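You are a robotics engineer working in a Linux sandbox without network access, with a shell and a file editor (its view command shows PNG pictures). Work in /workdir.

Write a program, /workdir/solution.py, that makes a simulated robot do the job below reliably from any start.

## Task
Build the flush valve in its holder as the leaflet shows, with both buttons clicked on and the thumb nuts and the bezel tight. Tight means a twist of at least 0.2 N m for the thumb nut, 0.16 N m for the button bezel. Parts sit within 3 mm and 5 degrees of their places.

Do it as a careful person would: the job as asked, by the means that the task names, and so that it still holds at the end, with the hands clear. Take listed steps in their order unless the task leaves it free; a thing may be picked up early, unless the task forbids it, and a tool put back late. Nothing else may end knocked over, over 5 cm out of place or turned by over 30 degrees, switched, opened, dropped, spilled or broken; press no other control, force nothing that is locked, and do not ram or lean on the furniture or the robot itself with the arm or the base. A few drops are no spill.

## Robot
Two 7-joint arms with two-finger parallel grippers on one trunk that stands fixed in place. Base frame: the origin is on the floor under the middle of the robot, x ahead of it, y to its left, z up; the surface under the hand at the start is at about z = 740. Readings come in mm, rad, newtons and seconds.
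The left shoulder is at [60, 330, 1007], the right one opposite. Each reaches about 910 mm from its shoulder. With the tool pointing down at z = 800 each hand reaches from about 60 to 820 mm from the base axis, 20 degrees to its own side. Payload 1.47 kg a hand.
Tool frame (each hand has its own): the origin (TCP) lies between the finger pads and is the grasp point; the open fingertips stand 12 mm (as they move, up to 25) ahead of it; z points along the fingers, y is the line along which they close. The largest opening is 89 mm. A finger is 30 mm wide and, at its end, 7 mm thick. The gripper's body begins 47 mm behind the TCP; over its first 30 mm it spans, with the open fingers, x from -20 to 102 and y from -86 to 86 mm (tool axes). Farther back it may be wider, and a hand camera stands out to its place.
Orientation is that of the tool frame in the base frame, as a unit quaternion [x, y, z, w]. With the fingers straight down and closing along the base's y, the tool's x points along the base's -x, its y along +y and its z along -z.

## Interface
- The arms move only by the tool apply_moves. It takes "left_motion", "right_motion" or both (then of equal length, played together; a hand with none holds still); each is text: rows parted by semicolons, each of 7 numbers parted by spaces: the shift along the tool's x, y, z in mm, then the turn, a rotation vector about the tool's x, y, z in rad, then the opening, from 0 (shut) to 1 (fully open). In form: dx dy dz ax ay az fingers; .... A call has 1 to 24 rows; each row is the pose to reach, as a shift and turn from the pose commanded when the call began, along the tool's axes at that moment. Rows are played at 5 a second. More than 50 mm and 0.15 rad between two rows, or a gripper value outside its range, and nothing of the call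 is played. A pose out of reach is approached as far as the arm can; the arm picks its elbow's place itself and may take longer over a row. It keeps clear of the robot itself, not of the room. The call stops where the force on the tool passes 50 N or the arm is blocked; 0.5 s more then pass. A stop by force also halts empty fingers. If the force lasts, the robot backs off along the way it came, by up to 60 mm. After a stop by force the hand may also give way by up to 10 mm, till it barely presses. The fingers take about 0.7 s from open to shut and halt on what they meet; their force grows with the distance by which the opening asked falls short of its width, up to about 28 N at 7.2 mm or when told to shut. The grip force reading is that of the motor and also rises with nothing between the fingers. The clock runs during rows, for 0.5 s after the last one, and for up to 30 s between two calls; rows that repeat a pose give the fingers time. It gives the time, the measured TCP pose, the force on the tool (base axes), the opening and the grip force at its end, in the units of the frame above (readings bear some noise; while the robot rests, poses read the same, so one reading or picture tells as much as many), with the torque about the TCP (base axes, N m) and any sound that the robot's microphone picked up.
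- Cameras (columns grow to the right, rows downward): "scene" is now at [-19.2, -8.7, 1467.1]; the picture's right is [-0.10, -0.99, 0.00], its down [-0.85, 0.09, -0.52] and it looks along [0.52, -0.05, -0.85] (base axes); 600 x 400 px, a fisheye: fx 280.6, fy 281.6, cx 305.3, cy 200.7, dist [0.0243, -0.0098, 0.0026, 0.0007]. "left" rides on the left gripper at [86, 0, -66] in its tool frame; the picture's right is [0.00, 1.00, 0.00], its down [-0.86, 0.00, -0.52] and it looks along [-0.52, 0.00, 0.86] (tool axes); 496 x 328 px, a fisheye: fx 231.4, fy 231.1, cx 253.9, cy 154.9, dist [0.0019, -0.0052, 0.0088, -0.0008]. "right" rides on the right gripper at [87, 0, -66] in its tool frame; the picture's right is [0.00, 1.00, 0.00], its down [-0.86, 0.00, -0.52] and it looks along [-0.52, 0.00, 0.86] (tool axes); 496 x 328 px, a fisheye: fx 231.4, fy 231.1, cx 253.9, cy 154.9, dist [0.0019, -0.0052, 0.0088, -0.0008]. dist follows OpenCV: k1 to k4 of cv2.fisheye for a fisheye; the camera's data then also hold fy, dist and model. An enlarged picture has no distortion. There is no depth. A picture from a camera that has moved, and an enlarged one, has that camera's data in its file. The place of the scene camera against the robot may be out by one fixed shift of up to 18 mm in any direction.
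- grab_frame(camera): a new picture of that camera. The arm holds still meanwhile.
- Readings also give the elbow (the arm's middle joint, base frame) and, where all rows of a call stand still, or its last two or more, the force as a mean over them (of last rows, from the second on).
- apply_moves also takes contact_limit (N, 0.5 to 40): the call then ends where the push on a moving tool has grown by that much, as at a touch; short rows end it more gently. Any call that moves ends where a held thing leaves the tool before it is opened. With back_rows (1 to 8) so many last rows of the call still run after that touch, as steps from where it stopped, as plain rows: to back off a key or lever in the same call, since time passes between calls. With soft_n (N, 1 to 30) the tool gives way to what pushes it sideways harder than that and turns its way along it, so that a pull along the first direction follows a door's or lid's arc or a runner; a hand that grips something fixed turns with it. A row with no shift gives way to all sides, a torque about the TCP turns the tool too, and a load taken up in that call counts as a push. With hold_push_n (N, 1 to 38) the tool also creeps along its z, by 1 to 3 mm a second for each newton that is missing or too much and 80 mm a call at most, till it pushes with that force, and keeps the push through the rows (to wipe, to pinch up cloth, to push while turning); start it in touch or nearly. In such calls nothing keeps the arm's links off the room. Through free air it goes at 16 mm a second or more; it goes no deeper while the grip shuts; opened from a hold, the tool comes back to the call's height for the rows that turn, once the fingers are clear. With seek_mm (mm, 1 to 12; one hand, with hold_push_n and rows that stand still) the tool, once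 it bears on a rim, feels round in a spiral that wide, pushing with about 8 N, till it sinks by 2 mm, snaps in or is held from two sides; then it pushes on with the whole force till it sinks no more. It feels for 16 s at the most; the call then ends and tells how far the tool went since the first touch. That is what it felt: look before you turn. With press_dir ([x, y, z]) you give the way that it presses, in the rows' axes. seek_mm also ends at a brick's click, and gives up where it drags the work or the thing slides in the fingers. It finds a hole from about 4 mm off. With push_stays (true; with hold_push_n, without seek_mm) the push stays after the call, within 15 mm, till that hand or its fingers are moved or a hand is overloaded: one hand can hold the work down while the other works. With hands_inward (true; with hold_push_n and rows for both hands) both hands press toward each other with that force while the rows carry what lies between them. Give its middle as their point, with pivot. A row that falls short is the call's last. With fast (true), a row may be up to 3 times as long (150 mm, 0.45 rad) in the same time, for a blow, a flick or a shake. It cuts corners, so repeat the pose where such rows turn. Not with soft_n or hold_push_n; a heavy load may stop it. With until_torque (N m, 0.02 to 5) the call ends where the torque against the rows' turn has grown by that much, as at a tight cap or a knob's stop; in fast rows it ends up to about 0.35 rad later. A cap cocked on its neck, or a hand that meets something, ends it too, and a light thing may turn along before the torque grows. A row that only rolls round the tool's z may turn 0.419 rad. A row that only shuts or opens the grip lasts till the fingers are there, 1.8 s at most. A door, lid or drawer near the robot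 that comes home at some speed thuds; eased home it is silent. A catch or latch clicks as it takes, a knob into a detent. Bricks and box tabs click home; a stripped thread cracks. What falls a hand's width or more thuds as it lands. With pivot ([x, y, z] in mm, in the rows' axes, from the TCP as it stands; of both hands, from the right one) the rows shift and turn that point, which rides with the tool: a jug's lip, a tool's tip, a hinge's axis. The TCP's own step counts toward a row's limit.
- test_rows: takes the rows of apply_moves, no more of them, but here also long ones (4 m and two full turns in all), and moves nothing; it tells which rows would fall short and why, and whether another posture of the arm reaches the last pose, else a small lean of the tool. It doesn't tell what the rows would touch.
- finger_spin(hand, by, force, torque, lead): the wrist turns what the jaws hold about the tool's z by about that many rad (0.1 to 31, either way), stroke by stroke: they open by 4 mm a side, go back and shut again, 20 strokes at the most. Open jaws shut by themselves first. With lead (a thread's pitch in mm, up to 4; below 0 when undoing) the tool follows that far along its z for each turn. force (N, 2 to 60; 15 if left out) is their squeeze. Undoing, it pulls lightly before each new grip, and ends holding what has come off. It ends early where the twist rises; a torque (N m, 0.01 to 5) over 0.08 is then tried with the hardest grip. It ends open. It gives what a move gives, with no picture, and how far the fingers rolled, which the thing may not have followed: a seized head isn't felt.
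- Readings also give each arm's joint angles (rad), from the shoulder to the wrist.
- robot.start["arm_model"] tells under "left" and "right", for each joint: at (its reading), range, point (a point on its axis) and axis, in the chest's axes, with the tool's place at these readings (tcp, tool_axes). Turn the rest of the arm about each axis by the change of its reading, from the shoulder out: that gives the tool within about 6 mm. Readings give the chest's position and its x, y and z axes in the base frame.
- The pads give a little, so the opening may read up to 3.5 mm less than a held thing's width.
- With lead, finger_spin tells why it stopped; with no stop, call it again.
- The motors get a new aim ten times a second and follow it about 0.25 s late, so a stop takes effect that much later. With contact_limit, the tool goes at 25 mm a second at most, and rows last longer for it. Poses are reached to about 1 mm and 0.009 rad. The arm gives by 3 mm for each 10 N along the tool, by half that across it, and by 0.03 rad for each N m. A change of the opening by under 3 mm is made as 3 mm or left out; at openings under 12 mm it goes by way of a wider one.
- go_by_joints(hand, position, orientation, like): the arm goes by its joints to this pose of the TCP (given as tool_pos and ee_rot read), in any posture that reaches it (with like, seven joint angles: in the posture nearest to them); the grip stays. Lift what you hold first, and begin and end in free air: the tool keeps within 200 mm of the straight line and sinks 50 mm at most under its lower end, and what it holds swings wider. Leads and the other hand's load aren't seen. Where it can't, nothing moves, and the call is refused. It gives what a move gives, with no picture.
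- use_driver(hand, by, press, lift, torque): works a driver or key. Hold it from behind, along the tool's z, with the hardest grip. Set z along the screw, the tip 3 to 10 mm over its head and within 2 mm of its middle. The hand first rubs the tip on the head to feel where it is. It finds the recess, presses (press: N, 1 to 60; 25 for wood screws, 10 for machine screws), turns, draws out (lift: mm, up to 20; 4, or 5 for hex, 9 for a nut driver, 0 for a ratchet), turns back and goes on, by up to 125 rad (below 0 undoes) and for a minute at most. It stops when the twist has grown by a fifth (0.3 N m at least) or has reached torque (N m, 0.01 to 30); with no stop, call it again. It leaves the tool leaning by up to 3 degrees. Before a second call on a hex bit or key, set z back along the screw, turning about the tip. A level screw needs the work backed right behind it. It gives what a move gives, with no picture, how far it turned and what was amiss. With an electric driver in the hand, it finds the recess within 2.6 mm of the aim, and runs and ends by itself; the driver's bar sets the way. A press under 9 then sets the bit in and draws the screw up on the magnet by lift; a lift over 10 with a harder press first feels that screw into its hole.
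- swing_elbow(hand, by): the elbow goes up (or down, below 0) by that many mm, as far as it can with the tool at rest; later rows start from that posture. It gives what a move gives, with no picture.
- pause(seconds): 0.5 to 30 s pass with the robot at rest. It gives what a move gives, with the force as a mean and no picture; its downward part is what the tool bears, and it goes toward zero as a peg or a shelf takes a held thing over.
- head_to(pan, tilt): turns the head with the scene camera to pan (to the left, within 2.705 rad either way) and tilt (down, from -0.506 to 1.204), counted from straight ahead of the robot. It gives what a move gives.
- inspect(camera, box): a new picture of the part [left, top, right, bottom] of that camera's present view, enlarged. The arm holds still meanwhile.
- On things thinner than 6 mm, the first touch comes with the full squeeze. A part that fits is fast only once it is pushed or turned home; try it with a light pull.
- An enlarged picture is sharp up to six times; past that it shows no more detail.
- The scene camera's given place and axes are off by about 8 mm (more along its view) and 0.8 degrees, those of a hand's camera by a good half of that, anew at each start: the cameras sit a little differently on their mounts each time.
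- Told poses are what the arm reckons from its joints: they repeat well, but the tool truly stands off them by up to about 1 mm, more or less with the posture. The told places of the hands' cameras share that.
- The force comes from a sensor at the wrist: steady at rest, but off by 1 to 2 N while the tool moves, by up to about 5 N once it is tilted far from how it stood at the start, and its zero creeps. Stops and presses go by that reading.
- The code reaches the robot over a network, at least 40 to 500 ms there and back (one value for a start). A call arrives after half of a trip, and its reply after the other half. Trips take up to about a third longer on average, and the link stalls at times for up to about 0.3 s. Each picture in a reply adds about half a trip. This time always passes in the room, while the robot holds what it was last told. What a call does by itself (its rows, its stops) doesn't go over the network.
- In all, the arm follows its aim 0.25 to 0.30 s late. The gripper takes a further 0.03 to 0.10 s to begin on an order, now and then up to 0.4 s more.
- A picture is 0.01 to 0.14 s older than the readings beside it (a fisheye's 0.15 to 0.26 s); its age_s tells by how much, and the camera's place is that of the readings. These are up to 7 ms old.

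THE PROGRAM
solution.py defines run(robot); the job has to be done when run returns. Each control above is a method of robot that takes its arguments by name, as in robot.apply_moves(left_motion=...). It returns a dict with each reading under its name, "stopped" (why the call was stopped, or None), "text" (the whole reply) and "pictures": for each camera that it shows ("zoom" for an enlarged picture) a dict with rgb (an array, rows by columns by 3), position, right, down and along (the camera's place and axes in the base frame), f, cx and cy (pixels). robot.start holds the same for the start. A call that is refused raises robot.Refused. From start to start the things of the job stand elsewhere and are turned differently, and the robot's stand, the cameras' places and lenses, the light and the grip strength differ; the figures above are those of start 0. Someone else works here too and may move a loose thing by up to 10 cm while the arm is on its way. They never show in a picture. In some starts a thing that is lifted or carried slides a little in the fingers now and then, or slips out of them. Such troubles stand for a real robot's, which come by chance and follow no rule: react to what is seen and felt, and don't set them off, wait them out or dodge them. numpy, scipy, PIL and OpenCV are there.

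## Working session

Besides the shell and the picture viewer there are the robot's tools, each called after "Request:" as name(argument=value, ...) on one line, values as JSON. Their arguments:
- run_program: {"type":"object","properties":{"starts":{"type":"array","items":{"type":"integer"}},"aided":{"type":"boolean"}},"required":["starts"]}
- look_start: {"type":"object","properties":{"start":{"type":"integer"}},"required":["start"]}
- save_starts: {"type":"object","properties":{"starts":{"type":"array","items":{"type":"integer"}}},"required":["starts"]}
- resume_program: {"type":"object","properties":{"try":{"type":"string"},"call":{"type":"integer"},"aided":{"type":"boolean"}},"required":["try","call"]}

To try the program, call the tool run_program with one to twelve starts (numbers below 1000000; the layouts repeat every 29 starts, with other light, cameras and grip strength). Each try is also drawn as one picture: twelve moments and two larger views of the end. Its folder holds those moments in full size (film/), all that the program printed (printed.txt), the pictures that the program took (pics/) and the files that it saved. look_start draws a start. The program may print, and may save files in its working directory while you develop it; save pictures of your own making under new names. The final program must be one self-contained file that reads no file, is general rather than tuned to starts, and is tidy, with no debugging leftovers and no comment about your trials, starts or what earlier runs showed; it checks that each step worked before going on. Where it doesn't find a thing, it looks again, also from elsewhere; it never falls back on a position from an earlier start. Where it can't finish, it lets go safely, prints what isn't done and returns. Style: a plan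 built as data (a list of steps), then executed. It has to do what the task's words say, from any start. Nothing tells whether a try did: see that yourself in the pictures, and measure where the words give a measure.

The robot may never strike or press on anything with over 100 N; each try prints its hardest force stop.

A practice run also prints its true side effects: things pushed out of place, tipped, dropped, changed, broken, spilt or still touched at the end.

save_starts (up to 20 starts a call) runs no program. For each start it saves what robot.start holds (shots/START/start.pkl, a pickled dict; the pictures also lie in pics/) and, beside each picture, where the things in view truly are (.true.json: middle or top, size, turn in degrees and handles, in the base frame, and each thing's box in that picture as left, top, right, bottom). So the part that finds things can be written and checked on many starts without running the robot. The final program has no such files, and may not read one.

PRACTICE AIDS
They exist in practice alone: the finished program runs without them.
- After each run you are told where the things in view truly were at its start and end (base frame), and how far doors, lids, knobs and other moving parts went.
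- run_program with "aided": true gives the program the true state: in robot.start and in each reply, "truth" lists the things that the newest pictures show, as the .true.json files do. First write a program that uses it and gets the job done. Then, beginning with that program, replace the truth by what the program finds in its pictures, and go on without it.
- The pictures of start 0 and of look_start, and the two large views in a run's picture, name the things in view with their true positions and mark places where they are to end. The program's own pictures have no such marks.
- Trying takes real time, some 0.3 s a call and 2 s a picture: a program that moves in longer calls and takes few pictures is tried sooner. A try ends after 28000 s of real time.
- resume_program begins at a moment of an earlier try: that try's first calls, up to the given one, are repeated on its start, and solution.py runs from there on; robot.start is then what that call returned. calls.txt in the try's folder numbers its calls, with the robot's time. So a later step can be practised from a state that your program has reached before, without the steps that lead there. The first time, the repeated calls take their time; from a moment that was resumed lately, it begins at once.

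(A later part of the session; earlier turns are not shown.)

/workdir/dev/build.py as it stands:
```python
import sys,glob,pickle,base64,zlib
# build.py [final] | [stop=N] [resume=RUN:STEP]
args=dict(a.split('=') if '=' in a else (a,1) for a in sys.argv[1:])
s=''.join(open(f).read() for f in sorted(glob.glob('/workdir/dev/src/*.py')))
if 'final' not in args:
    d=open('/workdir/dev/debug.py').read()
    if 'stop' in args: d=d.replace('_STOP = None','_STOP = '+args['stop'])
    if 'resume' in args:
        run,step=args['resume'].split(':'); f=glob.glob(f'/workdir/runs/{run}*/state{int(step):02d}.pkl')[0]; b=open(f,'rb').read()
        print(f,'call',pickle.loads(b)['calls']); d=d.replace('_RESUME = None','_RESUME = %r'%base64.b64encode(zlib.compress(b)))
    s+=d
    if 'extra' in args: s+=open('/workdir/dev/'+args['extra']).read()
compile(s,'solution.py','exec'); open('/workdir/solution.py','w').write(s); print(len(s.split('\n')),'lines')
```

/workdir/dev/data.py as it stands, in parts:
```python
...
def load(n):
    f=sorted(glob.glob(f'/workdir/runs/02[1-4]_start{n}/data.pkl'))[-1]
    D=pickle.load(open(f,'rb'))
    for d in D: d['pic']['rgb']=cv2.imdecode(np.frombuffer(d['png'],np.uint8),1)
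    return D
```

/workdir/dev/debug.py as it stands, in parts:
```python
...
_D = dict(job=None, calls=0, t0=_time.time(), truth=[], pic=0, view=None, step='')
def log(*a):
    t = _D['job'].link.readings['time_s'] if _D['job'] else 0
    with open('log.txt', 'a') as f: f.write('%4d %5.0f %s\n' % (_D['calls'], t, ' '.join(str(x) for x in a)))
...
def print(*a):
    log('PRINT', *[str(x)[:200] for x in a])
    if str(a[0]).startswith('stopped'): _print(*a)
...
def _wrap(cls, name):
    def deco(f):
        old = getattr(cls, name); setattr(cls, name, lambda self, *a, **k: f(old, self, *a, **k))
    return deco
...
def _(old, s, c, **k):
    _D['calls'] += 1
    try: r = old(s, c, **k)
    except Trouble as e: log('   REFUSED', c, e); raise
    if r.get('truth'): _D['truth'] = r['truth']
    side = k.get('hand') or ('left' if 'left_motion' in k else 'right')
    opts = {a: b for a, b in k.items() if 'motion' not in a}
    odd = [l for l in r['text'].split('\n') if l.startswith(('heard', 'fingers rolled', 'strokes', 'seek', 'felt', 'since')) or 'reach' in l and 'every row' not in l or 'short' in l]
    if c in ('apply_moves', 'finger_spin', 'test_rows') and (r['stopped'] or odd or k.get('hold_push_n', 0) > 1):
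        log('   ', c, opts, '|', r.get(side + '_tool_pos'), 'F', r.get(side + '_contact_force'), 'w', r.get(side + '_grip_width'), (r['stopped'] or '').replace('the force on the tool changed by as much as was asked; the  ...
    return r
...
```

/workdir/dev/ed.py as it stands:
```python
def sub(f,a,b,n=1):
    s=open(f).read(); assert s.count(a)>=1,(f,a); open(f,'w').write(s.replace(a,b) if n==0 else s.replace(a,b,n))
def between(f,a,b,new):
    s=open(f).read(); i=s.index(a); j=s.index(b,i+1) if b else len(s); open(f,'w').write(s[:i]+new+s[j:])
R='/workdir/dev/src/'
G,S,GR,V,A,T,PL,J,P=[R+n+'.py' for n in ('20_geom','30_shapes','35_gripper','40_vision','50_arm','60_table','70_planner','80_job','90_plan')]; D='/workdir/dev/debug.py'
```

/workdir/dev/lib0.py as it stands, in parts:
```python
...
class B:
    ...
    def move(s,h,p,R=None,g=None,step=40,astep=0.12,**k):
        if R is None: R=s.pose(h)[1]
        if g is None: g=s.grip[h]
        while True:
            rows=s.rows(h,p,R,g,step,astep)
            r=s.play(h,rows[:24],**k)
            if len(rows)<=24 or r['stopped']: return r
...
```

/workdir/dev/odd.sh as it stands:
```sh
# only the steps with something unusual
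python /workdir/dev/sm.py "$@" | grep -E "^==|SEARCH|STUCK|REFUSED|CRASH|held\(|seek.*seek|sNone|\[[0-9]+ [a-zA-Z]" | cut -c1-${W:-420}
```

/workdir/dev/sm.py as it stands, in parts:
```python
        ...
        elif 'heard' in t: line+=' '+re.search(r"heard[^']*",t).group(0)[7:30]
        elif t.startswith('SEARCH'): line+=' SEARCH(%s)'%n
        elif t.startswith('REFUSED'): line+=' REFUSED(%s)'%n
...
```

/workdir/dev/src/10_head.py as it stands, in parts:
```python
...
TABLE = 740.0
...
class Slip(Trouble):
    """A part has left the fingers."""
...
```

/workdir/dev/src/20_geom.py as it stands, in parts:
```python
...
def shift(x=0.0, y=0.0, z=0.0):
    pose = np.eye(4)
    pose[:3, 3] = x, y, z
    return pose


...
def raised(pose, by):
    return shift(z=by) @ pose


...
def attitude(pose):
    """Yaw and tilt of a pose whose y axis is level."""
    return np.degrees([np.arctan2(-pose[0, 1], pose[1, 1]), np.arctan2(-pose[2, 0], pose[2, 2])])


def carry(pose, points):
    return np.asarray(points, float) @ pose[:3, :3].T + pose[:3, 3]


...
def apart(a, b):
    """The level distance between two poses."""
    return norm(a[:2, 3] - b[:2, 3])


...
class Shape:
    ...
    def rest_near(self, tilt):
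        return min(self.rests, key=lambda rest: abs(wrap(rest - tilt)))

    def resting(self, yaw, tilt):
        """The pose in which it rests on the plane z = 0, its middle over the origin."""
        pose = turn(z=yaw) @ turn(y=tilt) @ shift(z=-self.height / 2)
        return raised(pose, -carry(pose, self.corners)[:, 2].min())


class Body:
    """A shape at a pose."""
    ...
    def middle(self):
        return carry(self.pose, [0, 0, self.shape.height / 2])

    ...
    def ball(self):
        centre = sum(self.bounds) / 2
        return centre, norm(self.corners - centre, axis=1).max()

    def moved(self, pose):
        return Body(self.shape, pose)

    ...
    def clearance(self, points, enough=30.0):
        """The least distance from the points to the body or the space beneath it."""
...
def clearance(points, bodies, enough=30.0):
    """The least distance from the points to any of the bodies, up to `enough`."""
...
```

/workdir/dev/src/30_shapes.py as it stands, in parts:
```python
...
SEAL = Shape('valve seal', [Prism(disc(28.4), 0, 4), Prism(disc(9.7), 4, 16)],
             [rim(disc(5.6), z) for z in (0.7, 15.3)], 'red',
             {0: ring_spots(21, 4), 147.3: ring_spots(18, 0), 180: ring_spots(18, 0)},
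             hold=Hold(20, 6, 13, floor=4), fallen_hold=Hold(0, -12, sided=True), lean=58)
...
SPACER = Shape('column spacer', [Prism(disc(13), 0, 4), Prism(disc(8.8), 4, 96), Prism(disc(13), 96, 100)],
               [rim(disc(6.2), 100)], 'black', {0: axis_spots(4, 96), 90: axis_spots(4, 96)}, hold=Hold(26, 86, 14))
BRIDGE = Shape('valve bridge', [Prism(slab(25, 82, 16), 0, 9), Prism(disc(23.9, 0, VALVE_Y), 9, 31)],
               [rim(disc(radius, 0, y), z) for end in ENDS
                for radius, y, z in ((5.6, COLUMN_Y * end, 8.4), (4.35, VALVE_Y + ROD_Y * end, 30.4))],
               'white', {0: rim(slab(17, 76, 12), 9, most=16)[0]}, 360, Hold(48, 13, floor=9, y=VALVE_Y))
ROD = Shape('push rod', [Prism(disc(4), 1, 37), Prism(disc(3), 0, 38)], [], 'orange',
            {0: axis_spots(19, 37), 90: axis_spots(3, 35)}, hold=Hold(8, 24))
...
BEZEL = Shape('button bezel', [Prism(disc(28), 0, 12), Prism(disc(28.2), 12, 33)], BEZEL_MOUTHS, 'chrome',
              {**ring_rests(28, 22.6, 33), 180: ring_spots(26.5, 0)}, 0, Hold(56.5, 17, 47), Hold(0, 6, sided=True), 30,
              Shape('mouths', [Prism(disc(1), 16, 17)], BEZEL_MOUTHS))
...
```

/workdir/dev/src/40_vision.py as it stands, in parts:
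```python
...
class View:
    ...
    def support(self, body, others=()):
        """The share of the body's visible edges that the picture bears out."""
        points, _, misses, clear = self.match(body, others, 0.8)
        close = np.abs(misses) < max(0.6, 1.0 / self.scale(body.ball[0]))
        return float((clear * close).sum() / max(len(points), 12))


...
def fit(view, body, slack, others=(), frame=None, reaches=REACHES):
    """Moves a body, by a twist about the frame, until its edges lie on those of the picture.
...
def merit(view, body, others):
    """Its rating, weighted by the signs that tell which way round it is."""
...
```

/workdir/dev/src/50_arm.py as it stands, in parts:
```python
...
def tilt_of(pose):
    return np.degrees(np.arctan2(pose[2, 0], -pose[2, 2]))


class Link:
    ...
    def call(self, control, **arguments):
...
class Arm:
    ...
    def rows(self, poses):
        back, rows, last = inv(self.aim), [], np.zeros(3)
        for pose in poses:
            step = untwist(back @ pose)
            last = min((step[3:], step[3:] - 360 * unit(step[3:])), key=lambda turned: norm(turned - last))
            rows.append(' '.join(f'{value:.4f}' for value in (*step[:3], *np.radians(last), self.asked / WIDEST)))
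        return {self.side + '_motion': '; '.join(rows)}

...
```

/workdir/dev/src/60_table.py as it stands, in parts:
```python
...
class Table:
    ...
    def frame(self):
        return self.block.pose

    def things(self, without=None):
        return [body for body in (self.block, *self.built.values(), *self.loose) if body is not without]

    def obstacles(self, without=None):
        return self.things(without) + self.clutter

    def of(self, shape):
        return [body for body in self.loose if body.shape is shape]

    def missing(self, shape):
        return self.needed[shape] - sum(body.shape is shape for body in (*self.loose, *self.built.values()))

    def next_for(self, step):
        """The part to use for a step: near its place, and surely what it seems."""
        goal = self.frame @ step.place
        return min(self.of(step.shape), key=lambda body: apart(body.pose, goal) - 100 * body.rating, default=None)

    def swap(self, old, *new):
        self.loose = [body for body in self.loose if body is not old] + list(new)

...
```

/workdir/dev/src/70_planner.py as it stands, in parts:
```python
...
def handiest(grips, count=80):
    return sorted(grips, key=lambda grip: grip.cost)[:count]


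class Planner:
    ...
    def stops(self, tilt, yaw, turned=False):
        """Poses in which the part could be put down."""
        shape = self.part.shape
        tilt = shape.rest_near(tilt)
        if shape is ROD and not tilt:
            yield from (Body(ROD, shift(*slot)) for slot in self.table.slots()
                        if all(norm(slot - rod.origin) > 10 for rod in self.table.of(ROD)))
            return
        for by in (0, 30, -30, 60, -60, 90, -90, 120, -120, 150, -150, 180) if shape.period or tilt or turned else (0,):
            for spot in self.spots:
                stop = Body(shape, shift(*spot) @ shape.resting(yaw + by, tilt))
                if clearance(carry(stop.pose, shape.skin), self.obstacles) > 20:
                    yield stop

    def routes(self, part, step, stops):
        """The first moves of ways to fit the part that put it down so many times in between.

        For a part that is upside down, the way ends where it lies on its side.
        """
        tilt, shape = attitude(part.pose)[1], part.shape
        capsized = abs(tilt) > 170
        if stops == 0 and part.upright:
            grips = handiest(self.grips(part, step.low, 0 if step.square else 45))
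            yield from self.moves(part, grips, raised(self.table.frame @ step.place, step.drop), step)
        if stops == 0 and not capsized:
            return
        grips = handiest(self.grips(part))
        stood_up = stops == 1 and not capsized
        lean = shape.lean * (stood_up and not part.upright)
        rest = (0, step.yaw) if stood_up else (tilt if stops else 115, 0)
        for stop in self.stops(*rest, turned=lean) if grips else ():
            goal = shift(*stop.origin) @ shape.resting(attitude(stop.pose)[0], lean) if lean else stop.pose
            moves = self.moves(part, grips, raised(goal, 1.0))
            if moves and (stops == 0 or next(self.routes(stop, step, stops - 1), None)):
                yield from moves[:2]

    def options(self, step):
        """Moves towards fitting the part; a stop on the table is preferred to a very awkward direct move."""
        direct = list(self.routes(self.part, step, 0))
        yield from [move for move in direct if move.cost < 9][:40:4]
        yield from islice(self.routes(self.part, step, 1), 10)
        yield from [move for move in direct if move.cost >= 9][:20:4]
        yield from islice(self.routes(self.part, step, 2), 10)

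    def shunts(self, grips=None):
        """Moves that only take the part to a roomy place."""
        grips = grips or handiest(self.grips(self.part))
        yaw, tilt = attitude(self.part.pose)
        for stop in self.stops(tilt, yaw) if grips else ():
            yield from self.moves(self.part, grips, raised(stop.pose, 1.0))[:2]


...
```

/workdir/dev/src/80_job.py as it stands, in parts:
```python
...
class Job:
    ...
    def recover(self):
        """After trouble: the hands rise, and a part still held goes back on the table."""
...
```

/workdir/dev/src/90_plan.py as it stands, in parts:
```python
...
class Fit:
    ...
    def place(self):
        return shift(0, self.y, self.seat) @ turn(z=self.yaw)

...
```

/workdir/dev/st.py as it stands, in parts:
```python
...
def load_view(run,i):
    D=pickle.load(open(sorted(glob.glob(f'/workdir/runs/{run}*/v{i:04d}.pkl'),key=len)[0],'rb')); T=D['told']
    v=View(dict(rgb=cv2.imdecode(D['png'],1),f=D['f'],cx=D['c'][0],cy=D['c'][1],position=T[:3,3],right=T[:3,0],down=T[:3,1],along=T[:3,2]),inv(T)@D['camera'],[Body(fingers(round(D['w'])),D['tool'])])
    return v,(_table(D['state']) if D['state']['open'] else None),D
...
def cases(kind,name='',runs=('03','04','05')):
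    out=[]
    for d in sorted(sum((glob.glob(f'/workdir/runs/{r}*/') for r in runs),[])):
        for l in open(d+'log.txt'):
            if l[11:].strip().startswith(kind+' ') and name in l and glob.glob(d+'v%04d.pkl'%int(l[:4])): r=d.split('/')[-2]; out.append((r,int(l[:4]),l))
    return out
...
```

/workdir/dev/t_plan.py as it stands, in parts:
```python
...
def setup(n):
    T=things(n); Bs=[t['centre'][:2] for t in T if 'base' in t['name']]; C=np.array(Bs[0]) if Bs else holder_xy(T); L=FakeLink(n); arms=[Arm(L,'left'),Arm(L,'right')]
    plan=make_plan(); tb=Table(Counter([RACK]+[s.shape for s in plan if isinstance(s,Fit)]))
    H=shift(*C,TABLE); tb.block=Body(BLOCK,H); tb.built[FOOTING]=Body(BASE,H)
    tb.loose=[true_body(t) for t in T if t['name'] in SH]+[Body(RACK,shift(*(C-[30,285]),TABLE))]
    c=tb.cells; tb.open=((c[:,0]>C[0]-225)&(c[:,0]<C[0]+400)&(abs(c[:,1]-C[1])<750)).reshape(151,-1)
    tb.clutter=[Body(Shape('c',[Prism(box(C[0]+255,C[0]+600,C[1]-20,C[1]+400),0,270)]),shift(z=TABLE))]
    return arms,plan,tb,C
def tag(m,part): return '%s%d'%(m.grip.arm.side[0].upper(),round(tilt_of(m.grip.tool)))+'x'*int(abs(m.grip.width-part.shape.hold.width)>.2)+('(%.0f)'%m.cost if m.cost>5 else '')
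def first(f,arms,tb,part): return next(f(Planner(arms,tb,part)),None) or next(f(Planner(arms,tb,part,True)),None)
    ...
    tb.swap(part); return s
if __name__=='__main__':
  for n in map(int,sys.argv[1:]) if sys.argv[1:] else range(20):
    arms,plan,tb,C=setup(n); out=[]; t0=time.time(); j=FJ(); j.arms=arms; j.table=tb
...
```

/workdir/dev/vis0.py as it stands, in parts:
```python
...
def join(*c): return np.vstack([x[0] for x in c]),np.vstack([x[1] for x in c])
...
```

```bash
cd /workdir; cat > dev/t_fall.py <<'E'
# offline planner check for fallen parts
exec(open('/workdir/dev/t_plan.py').read().split("if __name__=='__main__':\n  for")[0])
rng=np.random.default_rng(int(sys.argv[1]))
def solve2(arms,tb,part,st):
    s=''
    for k in range(7):
        m=first(lambda P:P.options(st),arms,tb,part)
        if m is None: s+='NONE'; break
        s+=tag(m,part)
        if m.final: break
        yaw,tilt=attitude(m.goal); new=part.moved(shift(*part.moved(m.goal).middle[:2],TABLE)@part.shape.resting(yaw,part.shape.rest_near(tilt))); s+='>%d:%d '%(tilt_of(m.release),tilt); tb.swap(part,new); part=new
    tb.swap(part); return s
arms,plan,tb,C=setup(int(sys.argv[1])); seen=set()
for st in plan:
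    if not isinstance(st,Fit): continue
    tb.swap(tb.next_for(st))
    for tilt in st.shape.rests if st.shape not in seen and (len(sys.argv)<3 or sys.argv[2] in st.shape.name) else ():
        if not tilt: continue
        while 1:
            part=Body(st.shape,shift(*C+rng.uniform(-170,170,2),TABLE)@st.shape.resting(rng.uniform(0,360),tilt))
            if clearance(carry(part.pose,part.shape.skin),tb.obstacles())>12: break
        tb.loose.append(part); t0=time.time(); print(st.shape.name[:12],tilt,np.int32(part.middle[:2]-C),solve2(arms,tb,part,st),'%.0fs'%(time.time()-t0),flush=True)
    seen.add(st.shape); tb.built[st]=Body(st.shape,tb.frame@st.place@shift(z=-st.sinks))
E
python dev/t_fall.py 0 > /tmp/p1.txt 2>&1 & python - <<'E'
exec(open('/workdir/dev/st.py').read())
for r,c,l in cases('spot','bezel',('040',)):
    v,tb,D=load_view(r,c); b=tb.of(BEZEL)[0]; o=tb.things(b); out=[]
    for t in (0,180):
        x=fit(v,Body(BEZEL,shift(*b.middle[:2],TABLE)@BEZEL.resting(0,t)),(3,3,0,0,0,0),o); x.rating=v.support(x,o); out.append(merit(v,x,o))
    print(r[9:],c,'t%d'%tilt_of(D['tool']),np.array(out),end='; ')
E
wait; cat /tmp/p1.txt
```

```text
0 759 t0 [0.62 0.43]; 0 763 t0 [0.61 0.46]; 10 715 t0 [0.71 0.43]; 10 719 t0 [0.7  0.36]; 12 802 t0 [0.71 0.52]; 12 806 t0 [0.7  0.49]; 12 838 t30 [0.63 0.89]; 12 842 t30 [0.55 0.84]; 12 918 t0 [0.49 0.86]; 12 922 t0 [0.47 0.8 ]; 12 1002 t0 [0.47 0.85]; 12 1006 t0 [0.47 0.88]; 12 1084 t15 [0.47 0.79]; 12 1088 t15 [0.52 0.86]; 12 1111 t15 [0.5  0.85]; 12 1115 t15 [0.49 0.88]; 13 769 t0 [0.69 0.4 ]; 13 773 t0 [0.67 0.38]; 14 761 t0 [0.66 0.47]; 14 765 t0 [0.67 0.35]; 16 887 t29 [0.61 0.38]; 16 891 t30 [0.65 0.4 ]; 16 903 t30 [0.64 0.38]; 16 907 t30 [0.67 0.36]; 16 919 t30 [0.63 0.36]; 16 923 t30 [0.63 0.35]; 16 935 t29 [0.64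 0.37]; 16 939 t30 [0.64 0.34]; 16 951 t30 [0.63 0.39]; 16 955 t30 [0.65 0.34]; 16 967 t29 [0.62 0.4 ]; 16 971 t31 [0.66 0.34]; 16 983 t29 [0.61 0.37]; 16 987 t30 [0.65 0.34]; 16 999 t30 [0.63 0.39]; 16 1003 t30 [0.64 0.35]; 16 1015 t29 [0.61 0.37]; 16 1019 t30 [0.67 0.34]; 16 1031 t30 [0.64 0.38]; 16 1035 t30 [0.66 0.35]; 16 1060 t29 [0.69 0.39]; 16 1064 t30 [0.68 0.4 ]; 2 718 t15 [0.67 0.41]; 2 722 t14 [0.71 0.41]; 6 755 t0 [0.68 0.47]; 6 759 t0 [0.7  0.38]; 7 720 t14 [0.64 0.36]; 7 724 t14 [0.66 0.37]; 
Still running in the background as job /tmp/bash_jobs.1000/c4366a244eb1 (pid 28278).
```

```bash
cat /tmp/p1.txt; kill -- -$(cat /tmp/bash_jobs.1000/c4366a244eb1/pid)
```

```text
valve seal 147.3 [-164  106] R0x(5)>0:147 L60x(12)>-29:58 R0 2s
valve seal 180 [147 107] L5x>5:180 L15x>47:147 R0x>0:147 L60x(12)>-29:58 R0 5s
overflow tub 97.4 [-127   58] L-20(11)>62:15 L0 1s
large float 90 [-141  113] L-20(10)>39:29 L0 1s
float collar 90 [-88 128] L-20(13)>39:29 L0 1s
small float 90 [-102  150] R-20(11)>39:29 L0 1s
column space 90 [-20 154] L0>0:89 L60(7)>-29:0 R0 5s
thumb nut 90 [152 -13] R45(12)>-14:29 R0 1s
push rod 90 [ 146 -130] R60(10)>-29:0 R0 1s
large flush  90 [145 159] L0x>0:89 L60(11)>-29:0 L0x(5) 2s
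large flush  180 [123 163] L0x>0:180 L0x>0:180 L0x>0:180 L0x>0:180 L0x>0:180 L0x>0:180 L0x>0:180  19s
large flush  -90 [-119  160] R60(12)>-29:0 R0x 0s
small flush  90 [109  -6] L60(12)>-29:0 R0x 0s
small flush  180 [102 144] L0x>0:180 L0x>0:180 L0x>0:180 L0x>0:180 L0x>0:180 L0x>0:180 L0x>0:180  19s
small flush  -90 [-156   78] R0x>0:-89 L60(11)>-29:0 L0x 1s
button bezel 90 [-160   74] L0(9)>59:29 R0 1s
```

```bash
cd /workdir; python - <<'E'
exec(open('dev/ed.py').read())
between(PL,"    def routes(","    def shunts(",'''    def routes(self, part, step, stops, dearest=np.inf):
        """The first moves of ways to fit the part that put it down so many times in between.

        For a part that is upside down, the way ends where it lies on its side.
        """
        tilt, shape = attitude(part.pose)[1], part.shape
        capsized = abs(tilt) > 170
        if stops == 0 and part.upright:
            grips = handiest(self.grips(part, step.low, 0 if step.square else 45))
            yield from self.moves(part, grips, raised(self.table.frame @ step.place, step.drop), step)[::4]
        if stops == 0 and not capsized:
            return
        grips = handiest(self.grips(part), 200 if capsized else 80)
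        stood_up = stops == 1 and not capsized
        lean = shape.lean * (stood_up and not part.upright)
        rest = (0, step.yaw) if stood_up else (tilt if stops else 115, 0)
        for stop in self.stops(*rest, turned=lean) if grips else ():
            goal = shift(*stop.origin) @ shape.resting(attitude(stop.pose)[0], lean) if lean else stop.pose
            moves = self.moves(part, grips, raised(goal, 1.0))
            if moves and (stops == 0 or any(onward.cost < dearest
                                            for onward in islice(self.routes(stop, step, stops - 1), 1))):
                yield from moves[:2]

    def options(self, step):
        """Moves towards fitting the part; a stop on the table is preferred to a very awkward direct move."""
        direct = list(islice(self.routes(self.part, step, 0), 10))
        if direct and self.part.upright and direct[0].cost > 9:
            yield from islice(self.routes(self.part, step, 1, direct[0].cost - 3), 6)
        yield from direct
        for stops in (1, 2):
            yield from islice(self.routes(self.part, step, stops), 10)

''')
sub(PL,"if shape.period or tilt or turned else (0,):","if shape.period or tilt % 180 or turned else (0,):")
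E
timeout 200 python dev/t_fall.py 0 button
```

```text
large flush  90 [-164  106] L0x>0:89 L60(11)>-29:0 L0x(5) 3s
large flush  180 [147 107] L15x>15:180 L60(11)>-30:89 L60(11)>-29:0 L0x(5) 3s
large flush  -90 [ 121 -158] R0x>0:-89 L60(11)>-29:0 R0x 1s
small flush  90 [-110  123] R0x>0:89 L60(11)>-30:0 R0x 3s
small flush  180 [-127   58] L60(12)>-30:89 R0x>0:89 L60(11)>-30:0 R0x 3s
small flush  -90 [163  63] L15x>15:-89 R60(11)>-30:0 L0x 1s
button bezel 90 [132 -92] R45(11)>-14:29 R0 1s
button bezel 180 [-141  113] R60(7)>-30:89 L-20(10)>39:29 R0 1s
```

```bash
cd /workdir; python - <<'E'
exec(open('dev/ed.py').read())
sub(D,"    _D['calls'] += 1\n","    _D['calls'] += 1\n    if _time.time() - _D['t0'] > _D.get('cap', 4200): raise RuntimeError('dev time cap')\n")
sub('/workdir/dev/sm.py',"        elif t.startswith('SEARCH')","        elif t.startswith('DROP'): line+=' DROP(%s %s)'%(n,t[5:])\n        elif t.startswith('SEARCH')")
E
sed -i 's/SEARCH|STUCK/SEARCH|DROP|STUCK/' dev/odd.sh
cat > dev/x_drop.py <<'E'

# ---- practice only: lets parts fall on the way, to exercise the recovery
_rng = np.random.default_rng(int(_time.time() * 1e6) % 2 ** 32)
_D['cap'] = 4800
_X = dict(armed=False, at=None, share=0.6, near=0.0, tighten=False, only=None)
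@_wrap(Job, 'travel')
def _(old, s, arm, goal, *a):
    if _X['armed'] and arm.load:
        _X['armed'] = False; _X['at'] = _rng.uniform(0, min(apart(arm.pose, goal), _X['near'] or 1e9)); _X['goal'] = goal
    return old(s, arm, goal, *a)
@_wrap(Arm, 'play')
def _(old, s, poses, **k):
    if _X['at'] is not None and s.load:
        hit = [i for i, p in enumerate(poses[:22]) if apart(p, _X['goal']) <= _X['at'] + 5]
        if hit:
            _X['at'] = None; name = s.load.shape.name; i = hit[0]; key = s.side + '_motion'
            first = s.rows(poses[:i])[key]; s.asked = s.gripped + 9; rest = s.rows(poses[i:i + 2])[key]
            s.link.call('apply_moves', **{key: first + '; ' + rest if i else rest}); s.aim = s.pose; where = s.held; s.load = None
            s.link.call('pause', seconds=3); T = []
            for cam in ('scene', s.side): T += s.link.call('grab_frame', camera=cam).get('truth') or []
            tb = _D['job'].table; T = [t for t in T if t['name'] == name and all(norm(b.ball[0] - t['centre']) > 8 for b in tb.things() if b.shape.name == name)]
            o = tb.frame[:3, 3]; f = lambda p: ','.join('%d' % x for x in np.array(p) - o)
            log('DROP', name.split()[-1], f(where.middle), '->', *(['%s t%d' % (f(t['centre']), t['tilt']) for t in T[-1:]] or ['?']))
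            raise Slip(f'the {name} has slipped out of the fingers')
    return old(s, poses, **k)
_carry_out2 = carry_out
def carry_out(job, step):
    if isinstance(step, Tighten) and not _X['tighten'] or isinstance(step, Fit) and step.host not in job.table.built or isinstance(step, Click) and step.fit not in job.table.built:
        _D['index'] += 1; return
    _X['at'] = None
    _X['armed'] = isinstance(step, Fit) and _rng.random() < _X['share'] and (not _X['only'] or step.shape in _X['only'])
    try: _carry_out2(job, step)
    except GiveUp as e:
        log('PRINT GIVEUP', e)
        if not isinstance(step, Fit) or step.shape in (SPACER, BRIDGE, ROD, SEAL): raise
        job.recover(); job.table.needed[step.shape] -= job.table.missing(step.shape) > 0
E
python dev/build.py extra=x_drop.py
```

```text
2200 lines
```

Request:
run_program(starts=[1,3,4,5,8,9,11,17,18,19], aided=true)

```text
start 1: the program ran to its end; ended at 224 s after 153 calls; force stops 0; side effects: none; picture: runs/041_start1/film.png
truly, at the start (base frame, mm): valve seal middle [526.0, 300.0, 748.0], turned -134.0 degrees; overflow tube middle [783.0, 192.0, 789.0], turned 77.0 degrees; large float middle [670.0, 257.0, 753.0], turned 144.0 degrees; float collar middle [751.0, 389.0, 747.0], turned 13.0 degrees; small float middle [586.0, 411.0, 751.0], turned 132.0 degrees; float collar middle [479.0, 396.0, 747.0], turned -159.0 degrees; column spacer middle [447.0, -70.0, 790.0], turned -84.0 degrees; push rod middle [565.0, -166.0, 763.0], turned -90.0 degrees; column spacer middle [700.0, 73.0, 790.0], turned 35.0 degrees; push rod middle [565.0, -214.0, 763.0], turned -90.0 degrees; valve bridge middle [461.0, 165.0, 755.0], turned 32.0 degrees; thumb nut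 middle [496.0, -140.0, 747.0], turned -173.0 degrees; thumb nut middle [683.0, -293.0, 747.0], turned -156.0 degrees; small flush button middle [703.0, -116.0, 749.0], turned 86.0 degrees; large flush button middle [556.0, -313.0, 752.0], turned 172.0 degrees; button bezel middle [525.0, -55.0, 756.0], turned 163.0 degrees
truly, at the end (base frame, mm): valve seal middle [715.0, 147.0, 748.0], turned 116.0 degrees; overflow tube middle [783.0, 192.0, 789.0], turned 77.0 degrees; large float middle [670.0, 257.0, 753.0], turned 144.0 degrees; float collar middle [751.0, 389.0, 747.0], turned 13.0 degrees; small float middle [586.0, 411.0, 751.0], turned 132.0 degrees; float collar middle [479.0, 396.0, 747.0], turned -159.0 degrees; column spacer middle [447.0, -70.0, 790.0], turned -84.0 degrees; push rod middle [565.0, -166.0, 763.0], turned -90.0 degrees; column spacer middle [736.0, 14.0, 753.0], turned 31.0 degrees; push rod middle [565.0, -214.0, 763.0], turned -90.0 degrees; valve bridge middle [461.0, 165.0, 755.0], turned 32.0 degrees; thumb nut middle [496.0, -140.0, 747.0], turned -173.0 degrees; thumb nut middle [683.0, -293.0, 747.0], turned -156.0 degrees; small flush button middle [703.0, -116.0, 749.0], turned 86.0 degrees; large flush button middle [556.0, -313.0, 752.0], turned 172.0 degrees; button bezel middle [525.0, -55.0, 756.0], turned 163.0 degrees
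stopped: too much went wrong in trying to push the seal onto its seat

start 3: the program ran to its end; ended at 491 s after 416 calls; force stops 0; side effects: none; picture: runs/041_start3/film.png
truly, at the start (base frame, mm): valve seal middle [428.0, 431.0, 748.0], turned 40.0 degrees; overflow tube middle [660.0, 176.0, 789.0], turned 142.0 degrees; large float middle [561.0, 539.0, 753.0], turned 163.0 degrees; float collar middle [423.0, 113.0, 747.0], turned 140.0 degrees; small float middle [602.0, 428.0, 751.0], turned 108.0 degrees; float collar middle [627.0, 265.0, 747.0], turned -5.0 degrees; column spacer middle [795.0, -112.0, 790.0], turned -12.0 degrees; push rod middle [515.0, -116.0, 763.0], turned -90.0 degrees; column spacer middle [690.0, 64.0, 790.0], turned 80.0 degrees; push rod middle [515.0, -164.0, 763.0], turned -90.0 degrees; valve bridge middle [430.0, 258.0, 755.0], turned -90.0 degrees; thumb nut middle [735.0, -255.0, 747.0], turned 47.0 degrees; thumb nut middle [365.0, 204.0, 747.0], turned -45.0 degrees; small flush button middle [396.0, -81.0, 749.0], turned 152.0 degrees; large flush button middle [587.0, -2.0, 752.0], turned 21.0 degrees; button bezel middle [509.0, -245.0, 756.0], turned -175.0 degrees
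truly, at the end (base frame, mm): valve seal middle [411.0, 345.0, 753.0], turned 125.0 degrees; overflow tube middle [660.0, 176.0, 789.0], turned 142.0 degrees; large float middle [561.0, 539.0, 753.0], turned 163.0 degrees; float collar middle [423.0, 113.0, 747.0], turned 140.0 degrees; small float middle [602.0, 428.0, 751.0], turned 108.0 degrees; float collar middle [627.0, 265.0, 747.0], turned -5.0 degrees; column spacer middle [795.0, -112.0, 790.0], turned -12.0 degrees; push rod middle [515.0, -116.0, 763.0], turned -90.0 degrees; column spacer middle [690.0, 64.0, 790.0], turned 80.0 degrees; push rod middle [515.0, -164.0, 763.0], turned -90.0 degrees; valve bridge middle [429.0, 258.0, 755.0], turned -88.0 degrees; thumb nut middle [735.0, -255.0, 747.0], turned 47.0 degrees; thumb nut middle [365.0, 204.0, 747.0], turned -45.0 degrees; small flush button middle [396.0, -81.0, 749.0], turned 152.0 degrees; large flush button middle [587.0, -2.0, 752.0], turned 21.0 degrees; button bezel middle [509.0, -245.0, 756.0], turned -175.0 degrees
stopped: the valve seal is nowhere to be seen

start 4: the program ran to its end; ended at 1553 s after 1211 calls; force stops 0; side effects: flush float small on the floor; picture: runs/041_start4/film.png
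truly, at the start (base frame, mm): valve seal middle [582.0, 289.0, 748.0], turned -54.0 degrees; overflow tube middle [479.0, 427.0, 789.0], turned -122.0 degrees; large float middle [677.0, 400.0, 753.0], turned -38.0 degrees; float collar middle [439.0, 288.0, 747.0], turned -69.0 degrees; small float middle [530.0, 181.0, 751.0], turned 74.0 degrees; float collar middle [665.0, 281.0, 747.0], turned 6.0 degrees; column spacer middle [455.0, -289.0, 790.0], turned -123.0 degrees; push rod middle [565.0, -216.0, 763.0], turned -90.0 degrees; column spacer middle [718.0, -53.0, 790.0], turned 148.0 degrees; push rod middle [565.0, -264.0, 763.0], turned -90.0 degrees; valve bridge middle [482.0, 35.0, 755.0], turned 72.0 degrees; thumb nut middle [518.0, -84.0, 747.0], turned -163.0 degrees; thumb nut middle [644.0, 167.0, 747.0], turned -87.0 degrees; small flush button middle [524.0, -411.0, 749.0], turned -146.0 degrees; large flush button middle [590.0, -84.0, 752.0], turned -107.0 degrees; button bezel middle [710.0, -139.0, 756.0], turned -60.0 degrees
truly, at the end (base frame, mm): valve seal middle [594.0, 50.0, 790.0], turned -79.0 degrees; overflow tube middle [594.0, 50.0, 835.0], turned -152.0 degrees; large float middle [594.0, 50.0, 805.0], turned -69.0 degrees; float collar middle [594.0, 50.0, 825.0], turned -79.0 degrees; small float middle [529.0, 139.0, 11.0], turned 172.0 degrees; float collar middle [594.0, 50.0, 840.0], turned -110.0 degrees; column spacer middle [595.0, -22.0, 826.0], turned -106.0 degrees; column spacer middle [594.0, 112.0, 826.0], turned 163.0 degrees; valve bridge middle [594.0, 45.0, 891.0], turned -90.0 degrees; thumb nut middle [595.0, -23.0, 900.0], turned -162.0 degrees; thumb nut middle [594.0, 111.0, 900.0], turned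 -137.0 degrees; small flush button middle [594.0, 62.0, 919.0], turned -93.0 degrees; large flush button middle [594.0, 40.0, 919.0], turned -94.0 degrees; button bezel middle [594.0, 50.0, 918.0], turned -25.0 degrees

start 5: the program ran to its end; ended at 197 s after 154 calls; force stops 0; side effects: none; picture: runs/041_start5/film.png
truly, at the start (base frame, mm): valve seal middle [531.0, 480.0, 748.0], turned 168.0 degrees; overflow tube middle [494.0, 259.0, 789.0], turned -74.0 degrees; large float middle [413.0, 441.0, 753.0], turned 0.0 degrees; float collar middle [632.0, 472.0, 747.0], turned 88.0 degrees; small float middle [606.0, 348.0, 751.0], turned 124.0 degrees; float collar middle [759.0, 368.0, 747.0], turned 62.0 degrees; column spacer middle [506.0, -106.0, 790.0], turned -65.0 degrees; push rod middle [565.0, -166.0, 763.0], turned -90.0 degrees; column spacer middle [656.0, -251.0, 790.0], turned 121.0 degrees; push rod middle [565.0, -214.0, 763.0], turned -90.0 degrees; valve bridge middle [466.0, 55.0, 755.0], turned -62.0 degrees; thumb nut middle [831.0, -113.0, 747.0], turned -80.0 degrees; thumb nut middle [731.0, 215.0, 747.0], turned -119.0 degrees; small flush button middle [511.0, -266.0, 749.0], turned 20.0 degrees; large flush button middle [454.0, -235.0, 752.0], turned -82.0 degrees; button bezel middle [728.0, 12.0, 756.0], turned -116.0 degrees
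truly, at the end (base frame, mm): valve seal middle [607.0, 349.0, 758.0], turned 50.0 degrees; overflow tube middle [494.0, 259.0, 789.0], turned -74.0 degrees; large float middle [413.0, 441.0, 753.0], turned 0.0 degrees; float collar middle [632.0, 472.0, 747.0], turned 88.0 degrees; small float middle [609.0, 353.0, 751.0], turned 137.0 degrees; float collar middle [759.0, 368.0, 747.0], turned 62.0 degrees; column spacer middle [506.0, -106.0, 790.0], turned -65.0 degrees; push rod middle [565.0, -166.0, 763.0], turned -90.0 degrees; column spacer middle [656.0, -251.0, 790.0], turned 121.0 degrees; push rod middle [565.0, -214.0, 763.0], turned -90.0 degrees; valve bridge middle [466.0, 55.0, 755.0], turned -62.0 degrees; thumb nut middle [731.0, 215.0, 747.0], turned -119.0 degrees; small flush button middle [511.0, -266.0, 749.0], turned 20.0 degrees; large flush button middle [454.0, -235.0, 752.0], turned -82.0 degrees; button bezel middle [728.0, 12.0, 756.0], turned -116.0 degrees
stopped: the valve seal is nowhere to be seen

start 8: the program ran to its end; ended at 1335 s after 940 calls; force stops 0; side effects: flush float small on the floor; picture: runs/041_start8/film.png
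truly, at the start (base frame, mm): valve seal middle [429.0, 224.0, 748.0], turned -100.0 degrees; overflow tube middle [593.0, 276.0, 789.0], turned 100.0 degrees; large float middle [484.0, 325.0, 753.0], turned 16.0 degrees; float collar middle [641.0, 375.0, 747.0], turned 167.0 degrees; small float middle [450.0, 408.0, 751.0], turned 22.0 degrees; float collar middle [512.0, 222.0, 747.0], turned 50.0 degrees; column spacer middle [472.0, -82.0, 790.0], turned 149.0 degrees; push rod middle [565.0, -116.0, 763.0], turned -90.0 degrees; column spacer middle [650.0, 27.0, 790.0], turned 81.0 degrees; push rod middle [565.0, -164.0, 763.0], turned -90.0 degrees; valve bridge middle [457.0, 88.0, 755.0], turned -18.0 degrees; thumb nut middle [411.0, -184.0, 747.0], turned -136.0 degrees; thumb nut middle [420.0, -49.0, 747.0], turned -24.0 degrees; small flush button middle [742.0, 51.0, 749.0], turned -45.0 degrees; large flush button middle [614.0, -46.0, 752.0], turned -157.0 degrees; button bezel middle [763.0, -36.0, 756.0], turned -131.0 degrees
truly, at the end (base frame, mm): valve seal middle [595.0, 149.0, 790.0], turned -32.0 degrees; overflow tube middle [596.0, 149.0, 835.0], turned 22.0 degrees; large float middle [542.0, 200.0, 783.0], turned 2.0 degrees; float collar middle [596.0, 149.0, 815.0], turned 136.0 degrees; float collar middle [596.0, 149.0, 800.0], turned 22.0 degrees; column spacer middle [596.0, 211.0, 826.0], turned -180.0 degrees; push rod middle [565.0, -116.0, 763.0], turned -90.0 degrees; column spacer middle [434.0, 232.0, 753.0], turned -149.0 degrees; push rod middle [565.0, -164.0, 763.0], turned -90.0 degrees; valve bridge middle [457.0, 88.0, 755.0], turned -18.0 degrees; thumb nut middle [411.0, -184.0, 747.0], turned -136.0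 degrees; thumb nut middle [420.0, -49.0, 747.0], turned -24.0 degrees; small flush button middle [742.0, 51.0, 749.0], turned -45.0 degrees; large flush button middle [590.0, 11.0, 752.0], turned -148.0 degrees; button bezel middle [763.0, -36.0, 756.0], turned -131.0 degrees
stopped: too much went wrong in trying to put a spacer on its column

start 9: the program ran to its end; ended at 261 s after 162 calls; force stops 0; side effects: none; picture: runs/041_start9/film.png
truly, at the start (base frame, mm): valve seal middle [648.0, 303.0, 748.0], turned -4.0 degrees; overflow tube middle [761.0, 305.0, 789.0], turned 140.0 degrees; large float middle [554.0, 406.0, 753.0], turned 100.0 degrees; float collar middle [779.0, 152.0, 747.0], turned 134.0 degrees; small float middle [796.0, 396.0, 751.0], turned 87.0 degrees; float collar middle [726.0, 580.0, 747.0], turned -104.0 degrees; column spacer middle [731.0, -125.0, 790.0], turned -145.0 degrees; column spacer middle [697.0, -21.0, 790.0], turned 12.0 degrees; valve bridge middle [554.0, 96.0, 755.0], turned -169.0 degrees; thumb nut middle [555.0, -8.0, 747.0], turned -14.0 degrees; thumb nut middle [572.0, 232.0, 747.0], turned -98.0 degrees; small flush button middle [871.0, -78.0, 749.0], turned -169.0 degrees; large flush button middle [569.0, -140.0, 752.0], turned -82.0 degrees; button bezel middle [720.0, -286.0, 756.0], turned 88.0 degrees; valve base middle [695.0, 145.0, 822.0], turned -90.0 degrees
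truly, at the end (base frame, mm): valve seal middle [610.0, 142.0, 755.0], turned 73.0 degrees; overflow tube middle [761.0, 305.0, 789.0], turned 140.0 degrees; large float middle [554.0, 406.0, 753.0], turned 100.0 degrees; float collar middle [560.0, -242.0, 747.0], turned 89.0 degrees; small float middle [796.0, 396.0, 751.0], turned 87.0 degrees; float collar middle [726.0, 580.0, 747.0], turned -104.0 degrees; column spacer middle [731.0, -125.0, 790.0], turned -145.0 degrees; push rod middle [665.0, -116.0, 763.0], turned -90.0 degrees; column spacer middle [697.0, -21.0, 790.0], turned 12.0 degrees; push rod middle [665.0, -164.0, 763.0], turned -90.0 degrees; valve bridge middle [554.0, 96.0, 755.0], turned -169.0 degrees; thumb nut middle [555.0, -8.0, 747.0], turned -14.0 degrees; thumb nut middle [572.0, 232.0, 747.0], turned -98.0 degrees; small flush button middle [871.0, -78.0, 749.0], turned -169.0 degrees; large flush button middle [569.0, -140.0, 752.0], turned -82.0 degrees; button bezel middle [720.0, -286.0, 756.0], turned 88.0 degrees
stopped: the valve seal is nowhere to be seen

start 11: the program ran to its end; ended at 685 s after 471 calls; force stops 0; side effects: none; picture: runs/041_start11/film.png
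truly, at the start (base frame, mm): valve seal middle [635.0, 209.0, 748.0], turned 110.0 degrees; overflow tube middle [733.0, 243.0, 789.0], turned -25.0 degrees; large float middle [431.0, 26.0, 753.0], turned 117.0 degrees; float collar middle [731.0, 121.0, 747.0], turned 71.0 degrees; small float middle [494.0, 290.0, 751.0], turned 96.0 degrees; float collar middle [479.0, 206.0, 747.0], turned 107.0 degrees; column spacer middle [766.0, -272.0, 790.0], turned -101.0 degrees; push rod middle [565.0, -216.0, 763.0], turned -90.0 degrees; column spacer middle [503.0, 49.0, 790.0], turned 154.0 degrees; push rod middle [565.0, -264.0, 763.0], turned -90.0 degrees; valve bridge middle [467.0, -123.0, 755.0], turned -149.0 degrees; thumb nut middle [669.0, -196.0, 747.0], turned 117.0 degrees; thumb nut middle [798.0, 55.0, 747.0], turned -51.0 degrees; small flush button middle [465.0, -273.0, 749.0], turned 106.0 degrees; large flush button middle [642.0, -81.0, 752.0], turned 4.0 degrees; button bezel middle [739.0, -50.0, 756.0], turned -152.0 degrees
truly, at the end (base frame, mm): valve seal middle [702.0, 119.0, 748.0], turned 71.0 degrees; overflow tube middle [733.0, 243.0, 789.0], turned -25.0 degrees; large float middle [431.0, 26.0, 753.0], turned 117.0 degrees; float collar middle [775.0, 129.0, 747.0], turned 21.0 degrees; small float middle [494.0, 290.0, 751.0], turned 96.0 degrees; float collar middle [479.0, 206.0, 747.0], turned 107.0 degrees; column spacer middle [766.0, -272.0, 790.0], turned -101.0 degrees; push rod middle [565.0, -216.0, 763.0], turned -90.0 degrees; column spacer middle [503.0, 49.0, 790.0], turned 154.0 degrees; push rod middle [565.0, -264.0, 763.0], turned -90.0 degrees; valve bridge middle [467.0, -123.0, 755.0], turned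 -149.0 degrees; thumb nut middle [669.0, -196.0, 747.0], turned 117.0 degrees; thumb nut middle [798.0, 55.0, 747.0], turned -51.0 degrees; small flush button middle [465.0, -273.0, 749.0], turned 106.0 degrees; large flush button middle [642.0, -81.0, 752.0], turned 4.0 degrees; button bezel middle [739.0, -50.0, 756.0], turned -152.0 degrees
stopped: too much went wrong in trying to push the seal onto its seat

start 17: the program ran to its end; ended at 786 s after 593 calls; force stops 0; side effects: none; picture: runs/041_start17/film.png
truly, at the start (base frame, mm): valve seal middle [643.0, 145.0, 748.0], turned -165.0 degrees; overflow tube middle [769.0, 178.0, 789.0], turned 148.0 degrees; large float middle [494.0, 198.0, 753.0], turned -145.0 degrees; float collar middle [606.0, -132.0, 747.0], turned 87.0 degrees; small float middle [442.0, 367.0, 751.0], turned -19.0 degrees; float collar middle [690.0, 53.0, 747.0], turned 28.0 degrees; column spacer middle [541.0, -196.0, 790.0], turned 23.0 degrees; push rod middle [565.0, -266.0, 763.0], turned -90.0 degrees; column spacer middle [466.0, -321.0, 790.0], turned 53.0 degrees; push rod middle [565.0, -314.0, 763.0], turned -90.0 degrees; valve bridge middle [459.0, -60.0, 755.0], turned 116.0 degrees; thumb nut middle [722.0, -275.0, 747.0], turned 3.0 degrees; thumb nut middle [496.0, 91.0, 747.0], turned 130.0 degrees; small flush button middle [436.0, -209.0, 749.0], turned 128.0 degrees; large flush button middle [498.0, -384.0, 752.0], turned -32.0 degrees; button bezel middle [677.0, -408.0, 756.0], turned -2.0 degrees
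truly, at the end (base frame, mm): valve seal middle [595.0, 0.0, 790.0], turned 160.0 degrees; overflow tube middle [596.0, 0.0, 835.0], turned 147.0 degrees; large float middle [597.0, 0.0, 805.0], turned -169.0 degrees; float collar middle [597.0, 0.0, 863.0], turned 175.0 degrees; small float middle [597.0, 0.0, 844.0], turned -152.0 degrees; float collar middle [596.0, 1.0, 826.0], turned 12.0 degrees; column spacer middle [596.0, 62.0, 826.0], turned 61.0 degrees; push rod middle [565.0, -266.0, 763.0], turned -90.0 degrees; column spacer middle [596.0, -72.0, 826.0], turned 86.0 degrees; push rod middle [565.0, -314.0, 763.0], turned -90.0 degrees; valve bridge middle [486.0, 22.0, 758.0], turned 173.0 degrees; thumb nut middle [722.0, -275.0, 747.0], turned 3.0 degrees; thumb nut middle [496.0, 91.0, 747.0], turned 130.0 degrees; small flush button middle [436.0, -209.0, 749.0], turned 128.0 degrees; large flush button middle [498.0, -384.0, 752.0], turned -32.0 degrees; button bezel middle [677.0, -408.0, 756.0], turned -2.0 degrees
stopped: the valve bridge is nowhere to be seen

start 18: the program ran to its end; ended at 518 s after 490 calls; force stops 0; side effects: none; picture: runs/041_start18/film.png
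truly, at the start (base frame, mm): valve seal middle [330.0, 425.0, 748.0], turned -31.0 degrees; overflow tube middle [542.0, 132.0, 789.0], turned 143.0 degrees; large float middle [472.0, 307.0, 753.0], turned -143.0 degrees; float collar middle [325.0, 248.0, 747.0], turned -11.0 degrees; small float middle [478.0, 434.0, 751.0], turned -153.0 degrees; float collar middle [577.0, 235.0, 747.0], turned 41.0 degrees; column spacer middle [567.0, -213.0, 790.0], turned 170.0 degrees; push rod middle [415.0, -116.0, 763.0], turned -90.0 degrees; column spacer middle [559.0, -63.0, 790.0], turned 111.0 degrees; push rod middle [415.0, -164.0, 763.0], turned -90.0 degrees; valve bridge middle [325.0, 103.0, 755.0], turned -127.0 degrees; thumb nut middle [461.0, -15.0, 747.0], turned 65.0 degrees; thumb nut middle [650.0, 110.0, 747.0], turned 69.0 degrees; small flush button middle [334.0, -166.0, 749.0], turned 156.0 degrees; large flush button middle [327.0, -30.0, 752.0], turned 59.0 degrees; button bezel middle [433.0, -285.0, 756.0], turned 70.0 degrees
truly, at the end (base frame, mm): valve seal middle [516.0, 313.0, 748.0], turned -69.0 degrees; overflow tube middle [542.0, 132.0, 789.0], turned 143.0 degrees; large float middle [458.0, 303.0, 753.0], turned -143.0 degrees; float collar middle [325.0, 248.0, 747.0], turned -11.0 degrees; small float middle [478.0, 434.0, 751.0], turned -153.0 degrees; float collar middle [577.0, 235.0, 747.0], turned 41.0 degrees; column spacer middle [567.0, -213.0, 790.0], turned 170.0 degrees; push rod middle [415.0, -116.0, 763.0], turned -90.0 degrees; column spacer middle [559.0, -63.0, 790.0], turned 111.0 degrees; push rod middle [415.0, -164.0, 763.0], turned -90.0 degrees; valve bridge middle [325.0, 103.0, 755.0],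 turned -127.0 degrees; thumb nut middle [461.0, -15.0, 747.0], turned 65.0 degrees; thumb nut middle [650.0, 110.0, 747.0], turned 69.0 degrees; small flush button middle [334.0, -166.0, 749.0], turned 156.0 degrees; large flush button middle [327.0, -30.0, 752.0], turned 59.0 degrees; button bezel middle [433.0, -285.0, 756.0], turned 70.0 degrees
stopped: too much went wrong in trying to push the seal onto its seat

start 19: the program ran to its end; ended at 208 s after 128 calls; force stops 0; side effects: none; picture: runs/041_start19/film.png
truly, at the start (base frame, mm): valve seal middle [446.0, 302.0, 748.0], turned -101.0 degrees; overflow tube middle [730.0, -126.0, 789.0], turned -81.0 degrees; large float middle [533.0, 320.0, 753.0], turned -163.0 degrees; float collar middle [621.0, 108.0, 747.0], turned 124.0 degrees; small float middle [666.0, 188.0, 751.0], turned 123.0 degrees; float collar middle [721.0, 62.0, 747.0], turned 167.0 degrees; column spacer middle [493.0, -163.0, 790.0], turned 56.0 degrees; push rod middle [565.0, -316.0, 763.0], turned -90.0 degrees; column spacer middle [432.0, -143.0, 790.0], turned 163.0 degrees; push rod middle [565.0, -364.0, 763.0], turned -90.0 degrees; valve bridge middle [497.0, 110.0, 755.0], turned 89.0 degrees; thumb nut middle [682.0, 3.0, 747.0], turned 129.0 degrees; small flush button middle [551.0, -195.0, 749.0], turned 179.0 degrees; large flush button middle [442.0, -452.0, 752.0], turned -17.0 degrees; button bezel middle [677.0, -390.0, 756.0], turned -83.0 degrees; valve base middle [595.0, -55.0, 822.0], turned -90.0 degrees
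truly, at the end (base frame, mm): valve seal middle [530.0, 122.0, 767.0], turned -52.0 degrees; overflow tube middle [730.0, -126.0, 789.0], turned -81.0 degrees; large float middle [533.0, 320.0, 753.0], turned -163.0 degrees; float collar middle [621.0, 108.0, 747.0], turned 124.0 degrees; small float middle [666.0, 188.0, 751.0], turned 123.0 degrees; float collar middle [721.0, 62.0, 747.0], turned 167.0 degrees; column spacer middle [493.0, -163.0, 790.0], turned 56.0 degrees; push rod middle [565.0, -316.0, 763.0], turned -90.0 degrees; column spacer middle [432.0, -143.0, 790.0], turned 163.0 degrees; push rod middle [565.0, -364.0, 763.0], turned -90.0 degrees; valve bridge middle [497.0, 110.0, 755.0], turned 89.0 degrees; thumb nut middle [682.0, 3.0, 747.0], turned 129.0 degrees; thumb nut middle [665.0, -137.0, 747.0], turned 128.0 degrees; small flush button middle [551.0, -195.0, 749.0], turned 179.0 degrees; large flush button middle [442.0, -452.0, 752.0], turned -17.0 degrees; button bezel middle [677.0, -390.0, 756.0], turned -83.0 degrees
stopped: the valve seal is nowhere to be seen
```

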